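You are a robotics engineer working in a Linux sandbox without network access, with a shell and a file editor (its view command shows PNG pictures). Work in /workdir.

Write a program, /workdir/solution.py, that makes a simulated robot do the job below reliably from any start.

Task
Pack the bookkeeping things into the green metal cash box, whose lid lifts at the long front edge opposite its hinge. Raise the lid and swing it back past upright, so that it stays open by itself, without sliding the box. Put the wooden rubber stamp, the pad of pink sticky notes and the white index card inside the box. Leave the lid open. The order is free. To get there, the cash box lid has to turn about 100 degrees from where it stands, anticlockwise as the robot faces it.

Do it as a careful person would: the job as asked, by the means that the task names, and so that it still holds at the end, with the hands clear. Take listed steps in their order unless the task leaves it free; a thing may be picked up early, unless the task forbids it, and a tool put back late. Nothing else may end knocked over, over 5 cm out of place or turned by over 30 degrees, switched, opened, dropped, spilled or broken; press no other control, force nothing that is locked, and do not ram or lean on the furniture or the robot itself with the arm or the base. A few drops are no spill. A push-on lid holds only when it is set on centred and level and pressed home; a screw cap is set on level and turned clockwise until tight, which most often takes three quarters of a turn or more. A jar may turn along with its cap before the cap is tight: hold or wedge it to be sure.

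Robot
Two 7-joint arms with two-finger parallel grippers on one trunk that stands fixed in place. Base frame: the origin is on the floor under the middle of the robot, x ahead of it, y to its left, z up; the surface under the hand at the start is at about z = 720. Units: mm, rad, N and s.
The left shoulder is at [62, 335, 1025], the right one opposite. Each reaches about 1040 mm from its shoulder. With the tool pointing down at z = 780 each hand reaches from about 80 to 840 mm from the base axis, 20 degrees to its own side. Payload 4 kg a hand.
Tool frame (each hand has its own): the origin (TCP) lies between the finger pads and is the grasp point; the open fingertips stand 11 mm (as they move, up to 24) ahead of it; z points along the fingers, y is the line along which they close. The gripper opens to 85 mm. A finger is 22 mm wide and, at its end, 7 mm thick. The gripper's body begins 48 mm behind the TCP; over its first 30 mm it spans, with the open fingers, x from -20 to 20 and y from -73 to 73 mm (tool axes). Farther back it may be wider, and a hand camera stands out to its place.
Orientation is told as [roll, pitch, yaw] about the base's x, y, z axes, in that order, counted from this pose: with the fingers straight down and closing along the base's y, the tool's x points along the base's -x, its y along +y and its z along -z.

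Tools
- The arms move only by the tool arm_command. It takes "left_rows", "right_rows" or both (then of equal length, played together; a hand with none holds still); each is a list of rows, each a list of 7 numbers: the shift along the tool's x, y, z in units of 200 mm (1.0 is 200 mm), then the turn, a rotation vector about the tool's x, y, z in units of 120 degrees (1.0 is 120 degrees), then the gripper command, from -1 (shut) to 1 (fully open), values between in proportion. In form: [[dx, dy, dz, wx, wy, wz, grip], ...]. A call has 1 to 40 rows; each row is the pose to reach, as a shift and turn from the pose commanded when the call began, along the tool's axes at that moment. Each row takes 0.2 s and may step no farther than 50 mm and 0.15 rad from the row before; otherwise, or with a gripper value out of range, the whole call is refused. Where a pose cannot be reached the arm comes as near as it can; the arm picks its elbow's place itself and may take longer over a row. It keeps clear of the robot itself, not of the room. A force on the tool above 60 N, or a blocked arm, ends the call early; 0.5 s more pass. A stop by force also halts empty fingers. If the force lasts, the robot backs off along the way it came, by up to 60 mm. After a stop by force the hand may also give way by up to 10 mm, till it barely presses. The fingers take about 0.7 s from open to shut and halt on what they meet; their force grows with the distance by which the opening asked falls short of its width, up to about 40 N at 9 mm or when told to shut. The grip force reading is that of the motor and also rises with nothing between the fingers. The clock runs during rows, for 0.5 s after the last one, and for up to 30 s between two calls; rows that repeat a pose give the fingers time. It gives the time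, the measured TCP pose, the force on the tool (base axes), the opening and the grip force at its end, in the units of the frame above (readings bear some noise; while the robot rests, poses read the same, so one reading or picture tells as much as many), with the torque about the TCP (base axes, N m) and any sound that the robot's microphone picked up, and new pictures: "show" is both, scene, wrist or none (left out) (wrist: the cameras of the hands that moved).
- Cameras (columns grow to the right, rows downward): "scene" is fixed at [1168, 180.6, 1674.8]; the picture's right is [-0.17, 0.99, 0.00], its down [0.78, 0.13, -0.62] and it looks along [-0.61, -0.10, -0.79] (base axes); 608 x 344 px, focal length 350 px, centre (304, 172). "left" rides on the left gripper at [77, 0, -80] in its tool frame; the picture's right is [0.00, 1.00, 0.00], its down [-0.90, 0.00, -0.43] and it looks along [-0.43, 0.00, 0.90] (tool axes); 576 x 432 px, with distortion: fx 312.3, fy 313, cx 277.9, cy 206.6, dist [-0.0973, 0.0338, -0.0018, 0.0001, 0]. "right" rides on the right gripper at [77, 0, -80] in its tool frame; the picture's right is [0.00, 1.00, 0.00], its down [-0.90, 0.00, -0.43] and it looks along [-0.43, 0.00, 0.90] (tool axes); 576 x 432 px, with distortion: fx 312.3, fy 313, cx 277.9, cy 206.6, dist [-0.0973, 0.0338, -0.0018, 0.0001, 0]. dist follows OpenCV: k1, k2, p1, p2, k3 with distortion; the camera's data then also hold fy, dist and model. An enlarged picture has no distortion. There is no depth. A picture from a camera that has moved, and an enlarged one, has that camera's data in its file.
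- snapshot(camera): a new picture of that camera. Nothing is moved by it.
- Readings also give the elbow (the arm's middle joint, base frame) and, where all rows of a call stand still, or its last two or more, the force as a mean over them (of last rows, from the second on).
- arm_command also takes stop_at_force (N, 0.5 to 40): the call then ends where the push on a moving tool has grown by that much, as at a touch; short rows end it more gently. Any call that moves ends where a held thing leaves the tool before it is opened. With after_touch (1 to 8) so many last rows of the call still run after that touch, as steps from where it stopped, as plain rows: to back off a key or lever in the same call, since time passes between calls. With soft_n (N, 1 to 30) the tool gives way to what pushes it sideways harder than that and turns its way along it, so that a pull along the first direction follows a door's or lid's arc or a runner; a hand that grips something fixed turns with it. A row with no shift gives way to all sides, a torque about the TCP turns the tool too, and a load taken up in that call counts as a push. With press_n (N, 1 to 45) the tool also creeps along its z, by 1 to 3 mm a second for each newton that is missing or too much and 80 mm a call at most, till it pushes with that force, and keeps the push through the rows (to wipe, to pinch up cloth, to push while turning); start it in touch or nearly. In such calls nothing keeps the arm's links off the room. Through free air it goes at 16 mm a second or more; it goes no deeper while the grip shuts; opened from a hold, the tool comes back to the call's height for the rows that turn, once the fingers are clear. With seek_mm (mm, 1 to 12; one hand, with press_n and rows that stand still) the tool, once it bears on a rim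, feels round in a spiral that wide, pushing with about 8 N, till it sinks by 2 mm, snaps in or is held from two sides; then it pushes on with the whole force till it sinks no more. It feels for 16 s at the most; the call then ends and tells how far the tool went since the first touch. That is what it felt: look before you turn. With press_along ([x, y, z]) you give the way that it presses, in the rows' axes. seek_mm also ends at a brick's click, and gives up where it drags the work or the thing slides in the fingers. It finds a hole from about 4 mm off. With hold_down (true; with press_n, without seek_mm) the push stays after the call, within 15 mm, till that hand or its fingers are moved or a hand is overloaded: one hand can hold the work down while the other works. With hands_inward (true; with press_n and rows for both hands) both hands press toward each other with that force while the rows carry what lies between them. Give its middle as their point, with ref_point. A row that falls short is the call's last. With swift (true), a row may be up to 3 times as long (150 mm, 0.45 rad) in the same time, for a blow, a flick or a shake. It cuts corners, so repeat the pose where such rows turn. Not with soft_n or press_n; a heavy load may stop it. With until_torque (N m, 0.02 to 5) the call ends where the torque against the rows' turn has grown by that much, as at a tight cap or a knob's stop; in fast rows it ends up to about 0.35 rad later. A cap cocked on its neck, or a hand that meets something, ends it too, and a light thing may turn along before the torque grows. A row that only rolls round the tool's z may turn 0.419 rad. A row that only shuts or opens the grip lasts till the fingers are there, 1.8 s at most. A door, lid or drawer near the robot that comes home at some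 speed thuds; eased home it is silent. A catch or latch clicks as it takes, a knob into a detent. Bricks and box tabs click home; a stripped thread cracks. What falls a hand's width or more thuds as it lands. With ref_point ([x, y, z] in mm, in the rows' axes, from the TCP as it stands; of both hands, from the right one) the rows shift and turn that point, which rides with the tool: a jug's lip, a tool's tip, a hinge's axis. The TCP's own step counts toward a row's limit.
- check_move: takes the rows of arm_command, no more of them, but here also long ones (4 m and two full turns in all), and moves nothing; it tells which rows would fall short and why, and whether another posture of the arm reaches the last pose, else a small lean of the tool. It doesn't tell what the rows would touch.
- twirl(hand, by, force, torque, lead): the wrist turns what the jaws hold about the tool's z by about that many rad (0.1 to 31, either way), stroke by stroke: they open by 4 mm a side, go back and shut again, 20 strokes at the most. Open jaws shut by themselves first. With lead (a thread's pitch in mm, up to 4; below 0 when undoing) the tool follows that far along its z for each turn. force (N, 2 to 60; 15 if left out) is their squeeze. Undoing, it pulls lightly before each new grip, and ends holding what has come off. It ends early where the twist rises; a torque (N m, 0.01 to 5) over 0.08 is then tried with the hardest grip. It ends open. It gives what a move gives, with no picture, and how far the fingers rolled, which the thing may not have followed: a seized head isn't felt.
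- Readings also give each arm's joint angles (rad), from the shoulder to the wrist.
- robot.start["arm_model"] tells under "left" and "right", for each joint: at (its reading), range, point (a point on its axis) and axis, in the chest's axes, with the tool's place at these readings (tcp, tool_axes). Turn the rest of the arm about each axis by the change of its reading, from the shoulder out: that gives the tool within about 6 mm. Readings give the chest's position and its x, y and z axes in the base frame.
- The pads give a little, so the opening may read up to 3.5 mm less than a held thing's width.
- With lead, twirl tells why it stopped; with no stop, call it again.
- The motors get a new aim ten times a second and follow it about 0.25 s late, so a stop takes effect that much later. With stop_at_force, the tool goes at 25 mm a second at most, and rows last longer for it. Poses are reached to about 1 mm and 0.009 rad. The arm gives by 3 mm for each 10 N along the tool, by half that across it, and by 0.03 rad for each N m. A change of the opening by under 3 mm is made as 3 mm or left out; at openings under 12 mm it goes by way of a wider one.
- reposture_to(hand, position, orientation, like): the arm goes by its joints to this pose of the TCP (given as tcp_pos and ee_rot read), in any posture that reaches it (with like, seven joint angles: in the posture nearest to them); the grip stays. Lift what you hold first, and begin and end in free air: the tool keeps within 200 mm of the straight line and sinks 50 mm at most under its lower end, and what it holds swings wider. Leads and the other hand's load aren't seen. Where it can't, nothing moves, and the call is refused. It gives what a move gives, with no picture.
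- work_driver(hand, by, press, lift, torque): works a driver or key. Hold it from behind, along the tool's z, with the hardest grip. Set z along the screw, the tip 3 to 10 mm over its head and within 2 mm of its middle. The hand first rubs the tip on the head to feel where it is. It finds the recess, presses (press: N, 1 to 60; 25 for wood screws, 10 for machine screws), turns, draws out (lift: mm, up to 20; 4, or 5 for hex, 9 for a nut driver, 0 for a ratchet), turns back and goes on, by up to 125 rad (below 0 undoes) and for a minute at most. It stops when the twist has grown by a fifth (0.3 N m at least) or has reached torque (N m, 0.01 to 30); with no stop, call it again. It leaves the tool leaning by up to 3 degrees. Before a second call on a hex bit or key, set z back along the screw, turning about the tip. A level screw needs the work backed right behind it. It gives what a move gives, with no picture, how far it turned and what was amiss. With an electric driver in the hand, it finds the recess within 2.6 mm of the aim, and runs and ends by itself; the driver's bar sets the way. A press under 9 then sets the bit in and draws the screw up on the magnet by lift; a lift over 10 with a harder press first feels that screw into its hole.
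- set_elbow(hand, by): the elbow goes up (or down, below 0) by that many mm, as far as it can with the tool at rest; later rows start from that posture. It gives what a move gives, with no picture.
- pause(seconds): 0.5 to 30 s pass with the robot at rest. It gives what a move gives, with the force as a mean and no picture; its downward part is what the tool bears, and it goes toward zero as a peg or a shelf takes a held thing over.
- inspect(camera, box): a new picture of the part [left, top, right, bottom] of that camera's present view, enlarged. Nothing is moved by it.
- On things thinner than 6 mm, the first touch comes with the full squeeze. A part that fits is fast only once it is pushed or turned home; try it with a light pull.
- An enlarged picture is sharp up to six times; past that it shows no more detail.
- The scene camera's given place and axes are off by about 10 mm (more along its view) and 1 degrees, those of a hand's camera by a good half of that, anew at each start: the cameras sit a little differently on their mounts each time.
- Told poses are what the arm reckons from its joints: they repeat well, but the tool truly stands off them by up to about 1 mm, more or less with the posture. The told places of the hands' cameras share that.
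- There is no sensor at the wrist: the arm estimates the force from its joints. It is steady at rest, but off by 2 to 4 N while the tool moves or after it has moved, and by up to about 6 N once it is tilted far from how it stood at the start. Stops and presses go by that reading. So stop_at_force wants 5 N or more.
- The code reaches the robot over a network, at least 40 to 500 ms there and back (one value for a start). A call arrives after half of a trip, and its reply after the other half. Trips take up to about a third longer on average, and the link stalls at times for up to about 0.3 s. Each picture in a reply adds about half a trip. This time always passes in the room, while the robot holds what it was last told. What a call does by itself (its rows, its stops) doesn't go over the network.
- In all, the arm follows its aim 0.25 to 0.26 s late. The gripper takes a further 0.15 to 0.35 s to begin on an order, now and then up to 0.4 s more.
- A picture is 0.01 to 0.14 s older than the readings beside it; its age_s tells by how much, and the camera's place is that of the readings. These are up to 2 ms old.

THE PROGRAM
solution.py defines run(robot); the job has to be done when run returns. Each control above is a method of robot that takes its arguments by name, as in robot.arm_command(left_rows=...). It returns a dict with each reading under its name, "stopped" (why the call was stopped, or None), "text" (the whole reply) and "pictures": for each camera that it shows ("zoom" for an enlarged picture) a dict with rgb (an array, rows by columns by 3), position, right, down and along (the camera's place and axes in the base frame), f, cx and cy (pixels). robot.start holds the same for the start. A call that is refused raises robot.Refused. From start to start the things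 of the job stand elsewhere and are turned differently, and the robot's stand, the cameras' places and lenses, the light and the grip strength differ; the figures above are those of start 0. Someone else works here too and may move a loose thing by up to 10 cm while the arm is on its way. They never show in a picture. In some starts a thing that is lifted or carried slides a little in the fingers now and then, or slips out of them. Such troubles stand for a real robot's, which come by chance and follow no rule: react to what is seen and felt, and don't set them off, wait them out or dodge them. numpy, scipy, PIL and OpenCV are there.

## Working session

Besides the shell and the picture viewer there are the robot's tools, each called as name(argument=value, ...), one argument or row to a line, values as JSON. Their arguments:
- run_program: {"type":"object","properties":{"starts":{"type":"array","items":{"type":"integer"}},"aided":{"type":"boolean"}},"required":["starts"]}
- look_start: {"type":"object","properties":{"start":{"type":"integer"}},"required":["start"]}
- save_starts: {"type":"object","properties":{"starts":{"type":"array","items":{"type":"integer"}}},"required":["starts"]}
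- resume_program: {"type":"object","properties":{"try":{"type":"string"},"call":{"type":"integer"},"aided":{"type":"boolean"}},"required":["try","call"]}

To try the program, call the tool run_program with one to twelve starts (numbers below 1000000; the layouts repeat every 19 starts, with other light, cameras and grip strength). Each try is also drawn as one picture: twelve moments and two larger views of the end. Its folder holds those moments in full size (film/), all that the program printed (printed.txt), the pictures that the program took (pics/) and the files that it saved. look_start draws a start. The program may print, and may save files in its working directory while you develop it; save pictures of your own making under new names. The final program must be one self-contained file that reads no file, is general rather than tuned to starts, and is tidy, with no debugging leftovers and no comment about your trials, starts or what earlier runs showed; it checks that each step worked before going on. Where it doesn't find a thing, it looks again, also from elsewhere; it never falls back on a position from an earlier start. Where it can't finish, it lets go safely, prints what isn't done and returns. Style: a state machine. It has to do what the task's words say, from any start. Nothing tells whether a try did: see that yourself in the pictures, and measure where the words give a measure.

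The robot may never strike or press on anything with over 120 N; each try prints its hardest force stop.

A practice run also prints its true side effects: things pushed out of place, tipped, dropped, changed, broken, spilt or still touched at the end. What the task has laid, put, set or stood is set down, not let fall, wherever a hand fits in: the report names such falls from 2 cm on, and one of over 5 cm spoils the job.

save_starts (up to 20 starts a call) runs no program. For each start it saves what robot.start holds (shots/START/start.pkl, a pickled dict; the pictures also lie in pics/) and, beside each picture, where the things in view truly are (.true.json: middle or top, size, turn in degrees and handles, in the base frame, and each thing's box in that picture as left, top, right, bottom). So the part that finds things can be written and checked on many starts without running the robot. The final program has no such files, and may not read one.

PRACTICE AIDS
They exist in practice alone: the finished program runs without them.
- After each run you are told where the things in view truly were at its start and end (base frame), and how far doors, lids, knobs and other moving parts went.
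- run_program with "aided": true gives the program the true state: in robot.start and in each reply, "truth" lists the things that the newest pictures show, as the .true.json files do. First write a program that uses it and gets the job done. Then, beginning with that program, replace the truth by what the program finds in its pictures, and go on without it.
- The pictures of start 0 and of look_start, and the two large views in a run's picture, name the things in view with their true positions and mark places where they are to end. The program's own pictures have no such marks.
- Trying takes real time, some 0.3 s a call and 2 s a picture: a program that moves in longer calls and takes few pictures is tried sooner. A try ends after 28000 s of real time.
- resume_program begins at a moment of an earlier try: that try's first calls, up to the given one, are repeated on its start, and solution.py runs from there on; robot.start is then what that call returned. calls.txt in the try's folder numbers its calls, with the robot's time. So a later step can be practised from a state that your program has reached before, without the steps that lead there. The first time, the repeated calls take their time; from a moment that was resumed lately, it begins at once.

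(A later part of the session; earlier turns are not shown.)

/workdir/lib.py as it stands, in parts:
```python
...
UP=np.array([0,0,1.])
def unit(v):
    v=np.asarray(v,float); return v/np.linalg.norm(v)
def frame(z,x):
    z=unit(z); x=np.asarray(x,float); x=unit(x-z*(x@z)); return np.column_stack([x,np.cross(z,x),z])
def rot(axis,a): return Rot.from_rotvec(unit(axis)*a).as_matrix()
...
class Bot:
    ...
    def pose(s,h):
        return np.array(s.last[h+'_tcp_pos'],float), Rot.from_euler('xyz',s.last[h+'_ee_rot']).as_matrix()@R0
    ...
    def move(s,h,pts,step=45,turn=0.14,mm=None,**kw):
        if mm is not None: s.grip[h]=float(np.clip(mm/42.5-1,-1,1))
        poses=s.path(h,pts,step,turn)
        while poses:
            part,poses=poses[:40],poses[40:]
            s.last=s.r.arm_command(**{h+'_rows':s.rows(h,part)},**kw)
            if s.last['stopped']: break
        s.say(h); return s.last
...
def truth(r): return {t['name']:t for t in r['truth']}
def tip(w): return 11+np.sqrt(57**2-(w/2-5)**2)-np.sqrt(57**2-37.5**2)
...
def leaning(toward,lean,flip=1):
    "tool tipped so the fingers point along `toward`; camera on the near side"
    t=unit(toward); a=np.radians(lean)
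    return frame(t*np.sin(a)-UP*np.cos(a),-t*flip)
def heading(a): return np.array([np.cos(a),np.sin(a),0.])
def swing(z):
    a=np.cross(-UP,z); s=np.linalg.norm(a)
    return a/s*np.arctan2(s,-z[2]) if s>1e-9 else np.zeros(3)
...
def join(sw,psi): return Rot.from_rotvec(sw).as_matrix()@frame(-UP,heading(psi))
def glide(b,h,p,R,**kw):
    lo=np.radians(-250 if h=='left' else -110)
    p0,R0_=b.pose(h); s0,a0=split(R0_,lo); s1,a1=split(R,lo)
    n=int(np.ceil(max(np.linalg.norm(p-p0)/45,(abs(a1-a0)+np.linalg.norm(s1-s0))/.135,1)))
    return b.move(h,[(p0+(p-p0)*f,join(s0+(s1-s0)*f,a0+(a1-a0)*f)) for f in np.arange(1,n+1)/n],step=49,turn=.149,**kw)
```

View /workdir/view/a.png

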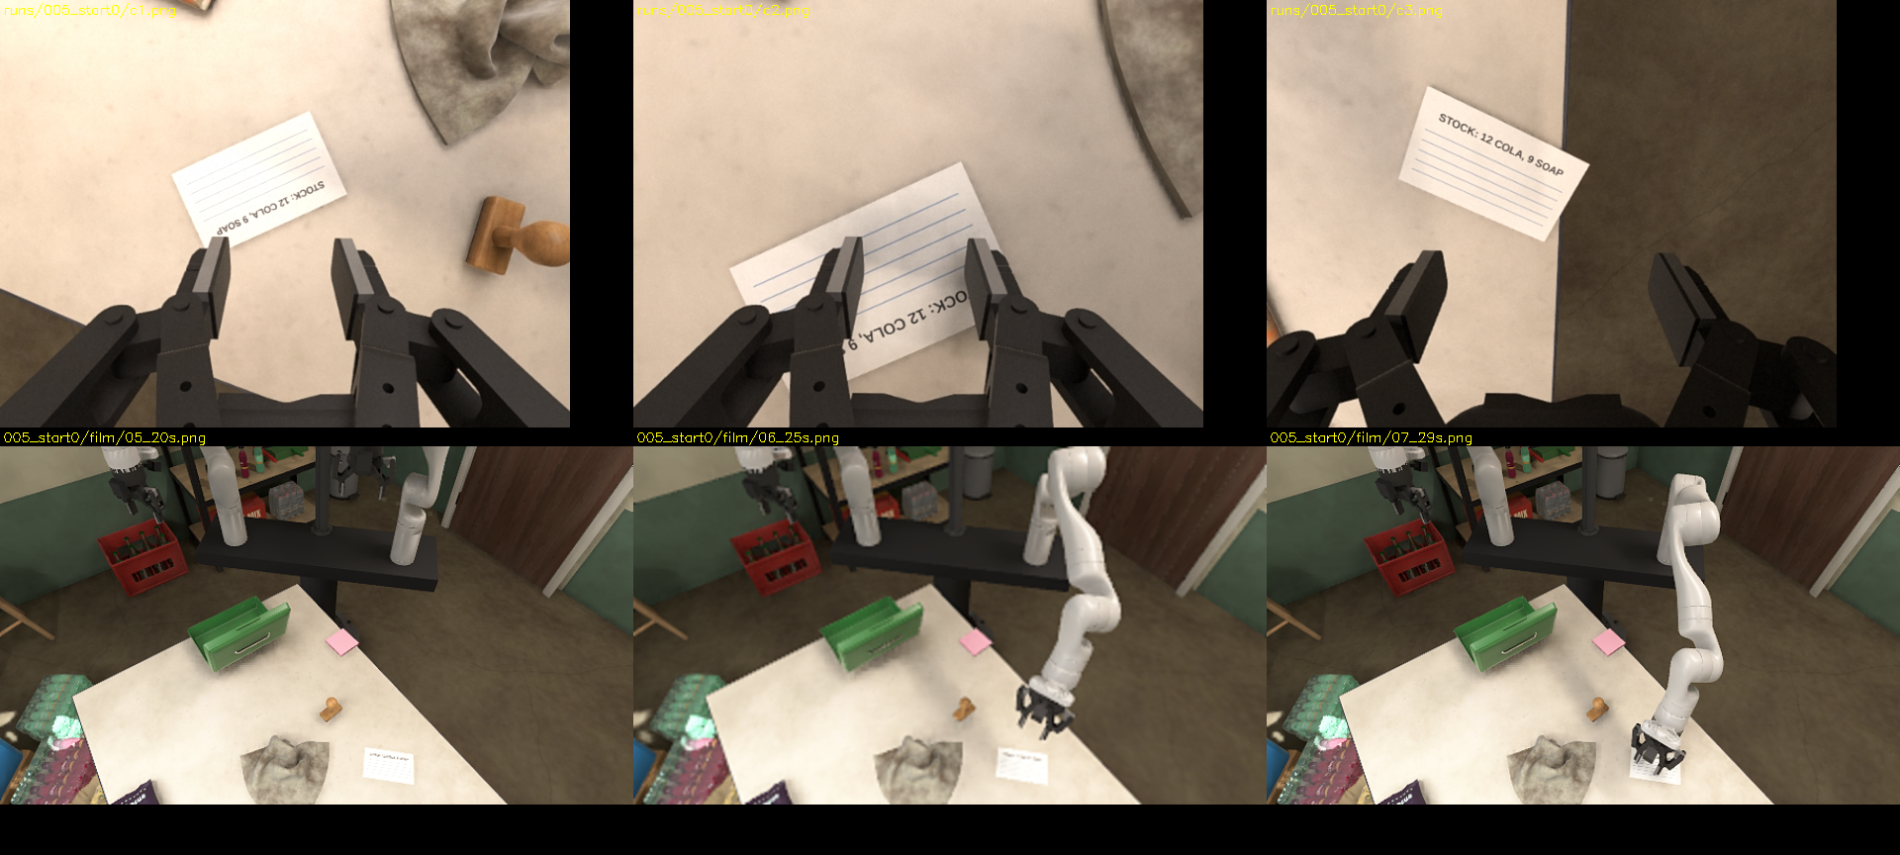

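```bash
cd /workdir; sed -i "s/print(h,'t'.*/print(h,'t',l['time'],'p',l[h+'_tcp_pos'],'rot',l[h+'_ee_rot'],'F',l[h+'_contact_force'],'op',l[h+'_opening'],'gf',l[h+'_grasp_force'],'q',l[h+'_joint angles'],'stop',(l['stopped'] or '')[:60], [x[:200] for x in l['text'].split('\\\\n') if not x.startswith(('left_','right_','time','chest','stopped','left joints','right joints'))])/" lib.py; cat > e4.py <<'E'
def cardpose(b):
    C=truth(b.r.snapshot(camera='scene'))['index card']; c=np.array(C['centre']); c[2]=721; return c,np.radians(C['yaw'])
def run(robot):
    b=Bot(robot)
    u=unit([1,1,0]); v=np.cross(u,UP)
    sg=1
    for lean,w,press,step,dist,turn,edge in [(0,40,('n',16),10,60,0,0),(0,40,('n',25),10,60,0,0),(0,40,('n',8),2,60,0,0),(0,40,('n',8),30,60,0,0),(0,40,('n',3),4,60,0,0),(0,40,('n',16),3,60,0,0),(0,40,('z',0),8,80,0,1),(0,40,('z',-.5),8,80,0,1),(0,40,('n',5),8,80,0,1),(20,40,('n',5),8,80,0,1)]:
        c,a=cardpose(b); ax=heading(a); ax*=np.sign(ax@v)
        R=leaning(np.cross(UP,ax),lean,1)
        c0=c
        if edge:
            R=leaning(v*sg,lean,-sg); c=c+v*sg*95; c[2]=720; dist+=20
        R2=rot(UP,turn*sg)@R
        c2=c-v*dist*sg; sg=-sg
        off=lambda R:-R[:,2]*tip(w)+R[:,0]*11*np.sign(R[2,0])*(lean>0)
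        b.move('left',[(b.pose('left')[0]+UP*10,None)])
        glide(b,'left',c+off(R)+UP*8,R,mm=w); b.move('left',[(None,None)]*2)
        b.move('left',[(c+off(R)-UP*6,R)],step=2,stop_at_force=6)
        p,_=b.pose('left'); dz=p[2]-(c+off(R))[2]
        if press[0]=='n': b.move('left',[(c2+off(R2)+UP*dz,R2)],step=step,turn=.06,press_n=press[1],press_along=list(R.T@-UP))
        else:
            dz-=press[1]
            b.move('left',[(c+off(R)+UP*dz,R),(None,None),(c2+off(R2)+UP*dz,R2)],step=step,turn=.06)
        F=b.last['left_contact_force']
        p,R=b.pose('left'); b.move('left',[(p+UP*12,R)],step=6)
        c3,a3=cardpose(b)
        print('RES',lean,w,press,step,edge,'dz',round(dz,1),'want',(c2-c).round(),round(np.degrees(-turn*sg)),'got',c3-c0,round(np.degrees(a3)),F,'gap',round((c3-c2)@v))
E
cat lib.py e4.py > solution.py
```

```text
(no output)
```

run_program(
  starts=[1],
  aided=true,
)

```text
start 1: the program ran to its end; ended at 126 s after 80 calls; force stops 0; side effects: card on the floor; card was dropped, not set down; index card was let fall 69 cm into its place; picture: runs/007_start1/film.png
truly, at the start (base frame, mm): cash box lid middle [483.0, -224.0, 796.0], turned to -0.0 degrees (shut 0.0, open 105.0); rubber stamp middle [594.0, -33.0, 759.0], turned -6.0 degrees; sticky notes middle [491.0, 153.0, 725.0], turned 39.0 degrees; index card middle [636.0, 152.0, 721.0], turned -52.0 degrees; cash box middle [484.0, -223.0, 746.0], turned -45.0 degrees
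truly, at the end (base frame, mm): cash box lid middle [483.0, -224.0, 796.0], turned to -0.0 degrees (shut 0.0, open 105.0); rubber stamp middle [594.0, -33.0, 759.0], turned -6.0 degrees; sticky notes middle [491.0, 153.0, 725.0], turned 39.0 degrees; index card middle [570.0, 225.0, 1.0], turned 135.0 degrees; cash box middle [484.0, -223.0, 746.0], turned -45.0 degrees; dust rag middle [865.0, 22.0, 733.0], its own corners [[846.0, 7.0, 723.0], [777.0, 121.0, 724.0], [1004.0, 68.0, 724.0], [850.0, -103.0, 723.0]], 61% lying open
truly, parts that move: cash box lid turns from 0 (shut) to 105 (open) degrees: -0 at the start, -0 to -0 on the way, -0 at the end
5) 8 1 dz -5.6 want [ 71. -71.   0.] 0 got [ 3. -2.  0.] -45 [-1.4, 2.2, 4.1] gap -1
left t 103.2 p [524.6, 252.4, 756.9] rot [0.059, -0.182, 2.36] F [0.2, 1.8, 0.3] op 39.6 gf 0.0 q [0.23, 0.866, 0.059, 1.559, 0.007, 0.902, 0.585] stop  ['stops so far: 1']
left t 105.1 p [648.8, 141.9, 751.0] rot [0.0, -0.002, 2.358] F [1.6, 0.2, -1.9] op 39.6 gf 0.0 q [0.321, 1.031, 0.03, 1.15, -0.03, 0.962, 0.496] stop  ['stops so far: 1']
left t 106.3 p [648.9, 142.0, 751.4] rot [-0.002, 0.0, 2.358] F [1.8, 0.3, -2.6] op 39.6 gf 0.1 q [0.321, 1.03, 0.03, 1.154, -0.03, 0.958, 0.496] stop  ['stops so far: 1']
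left t 108.6 p [649.1, 141.8, 742.6] rot [0.0, 0.0, 2.358] F [0.4, 0.3, 1.1] op 39.6 gf 0.2 q [0.321, 1.044, 0.028, 1.154, -0.03, 0.944, 0.496] stop stopped in row 7 (left hand): the force on the tool changed  ['stops so far: 1']
left t 112.1 p [580.0, 211.9, 742.5] rot [0.0, 0.005, 2.348] F [1.9, -3.0, 6.1] op 40.0 gf 0.9 q [0.222, 0.888, 0.005, 1.541, -0.01, 0.709, 0.583] stop  ['stops so far: 1']
left t 113.4 p [578.2, 212.7, 751.3] rot [0.003, 0.0, 2.349] F [-0.7, 0.7, -0.9] op 39.6 gf 0.0 q [0.222, 0.873, 0.005, 1.539, -0.01, 0.731, 0.581] stop  ['heard: thud', 'stops so far: 1']
RES 0 40 ('n', 5) 8 1 dz -0.5 want [-71.  71.   0.] 0 got [-12.  16.   0.] 135 [1.9, -3.0, 6.1] gap -15
left t 115.5 p [578.7, 212.6, 762.1] rot [0.003, 0.002, 2.349] F [0.2, 0.7, 0.5] op 39.6 gf 0.0 q [0.22, 0.855, 0.003, 1.536, -0.009, 0.752, 0.581] stop  ['stops so far: 1']
left t 116.9 p [500.7, 294.5, 754.1] rot [0.0, -0.344, 2.362] F [-1.4, 1.0, 0.5] op 39.6 gf 0.1 q [0.281, 0.892, 0.126, 1.569, 0.11, 0.976, 0.518] stop  ['stops so far: 1']
left t 118.1 p [500.9, 294.2, 753.8] rot [0.0, -0.347, 2.362] F [-1.3, 0.3, 2.0] op 39.6 gf 0.2 q [0.283, 0.895, 0.127, 1.564, 0.112, 0.979, 0.517] stop  ['stops so far: 1']
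left t 120.5 p [501.1, 294.4, 738.9] rot [0.0, -0.349, 2.353] F [-1.9, 2.4, -0.7] op 39.6 gf 0.2 q [0.284, 0.922, 0.126, 1.567, 0.115, 0.949, 0.515] stop  ['stops so far: 1']
left t 124.5 p [534.0, 261.5, 729.1] rot [0.016, -0.494, 2.358] F [-2.6, 3.2, 3.8] op 40.0 gf 0.5 q [0.344, 1.1, 0.133, 1.223, 0.113, 1.264, 0.464] stop stopped in row 13 (left hand): the arm was blocked (hand on  ['stops so far: 2']
left t 125.7 p [534.2, 261.6, 740.3] rot [0.019, -0.485, 2.36] F [-2.0, 2.6, -0.9] op 39.6 gf 0.1 q [0.34, 1.077, 0.129, 1.23, 0.112, 1.272, 0.468] stop  ['stops so far: 2']
RES 20 40 ('n', 5) 8 1 dz -6.5 want [ 71. -71.   0.] 0 got [0. 0. 0.] 135 [-2.6, 3.2, 3.8] gap -5
```

```bash
cd /workdir; grep RES runs/007*/printed.txt
```

```text
RES 0 40 ('n', 16) 10 0 dz 0.7 want [-42.  42.   0.] 0 got [-32.  32.   0.] -53 [4.7, -5.7, 14.5] gap 15
RES 0 40 ('n', 25) 10 0 dz 0.8 want [ 42. -42.   0.] 0 got [ 34. -31.   0.] -52 [-7.4, 7.1, 21.3] gap -14
RES 0 40 ('n', 8) 2 0 dz 0.8 want [-42.  42.   0.] 0 got [-36.  36.   0.] -52 [2.5, -4.3, 9.0] gap 9
RES 0 40 ('n', 8) 30 0 dz 0.9 want [ 42. -42.   0.] 0 got [ 23. -21.   0.] -52 [-4.8, 3.6, 7.7] gap -29
RES 0 40 ('n', 3) 4 0 dz 0.7 want [-42.  42.   0.] 0 got [-24.  24.   0.] -52 [1.8, 1.4, 4.4] gap 26
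RES 0 40 ('n', 16) 3 0 dz 0.7 want [ 42. -42.   0.] 0 got [ 40. -35.   0.] -52 [-2.9, 4.2, 13.3] gap -7
RES 0 40 ('z', 0) 8 1 dz -0.4 want [-71.  71.   0.] 0 got [-62.  54.   0.] -45 [0.8, -0.6, 3.3] gap -77
RES 0 40 ('z', -0.5) 8 1 dz -5.6 want [ 71. -71.   0.] 0 got [ 3. -2.  0.] -45 [-1.4, 2.2, 4.1] gap -1
RES 0 40 ('n', 5) 8 1 dz -0.5 want [-71.  71.   0.] 0 got [-12.  16.   0.] 135 [1.9, -3.0, 6.1] gap -15
RES 20 40 ('n', 5) 8 1 dz -6.5 want [ 71. -71.   0.] 0 got [0. 0. 0.] 135 [-2.6, 3.2, 3.8] gap -5
```

```bash
cd /workdir; cat > e5.py <<'E'
def run(robot):
    b=Bot(robot); T=truth(robot.start); L=T['cash box lid']
    piv=np.array(L['pivot']); u=unit([1,1,0]); v=np.cross(u,UP); c=piv-u*85.6
    def shot(h,name):
        r=b.last if h in b.last.get('pictures',{}) else b.r.snapshot(camera=h)
        pickle.dump(dict(pic=r['pictures'][h],truth=r['truth'],pose=b.pose(h),w=b.last[h+'_opening']),open(name+'.pkl','wb'))
    R=frame(-UP,-u); glide(b,'right',c+UP*190,R,show='wrist'); shot('right','box1')
    R=frame(-UP,-v); glide(b,'right',c-u*84+UP*130,R,show='wrist'); shot('right','box2')
    glide(b,'right',np.array([400,-420,1080.]),frame(-UP,[-1,0.3,0]))
    def look(name,key,hgt,psi,lean=0):
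        p=np.array(T[key]['centre']); t=unit((p-[60,330,0])*[1,1,0]); R=join(swing(t*np.sin(lean)-UP*np.cos(lean)),np.radians(psi))
        glide(b,'left',p-R[:,2]*hgt,R,show='wrist'); shot('left',name)
    look('over','rubber stamp',260,-135,.25)
    look('stamp','rubber stamp',130,-135,.25)
    look('pad1','sticky notes',130,-135,0)
    look('pad2','sticky notes',110,-45,0)
    look('card1','index card',150,-45,.4)
    look('card2','index card',110,-135,.4)
E
cat lib.py e5.py > solution.py
```

```text
(no output)
```

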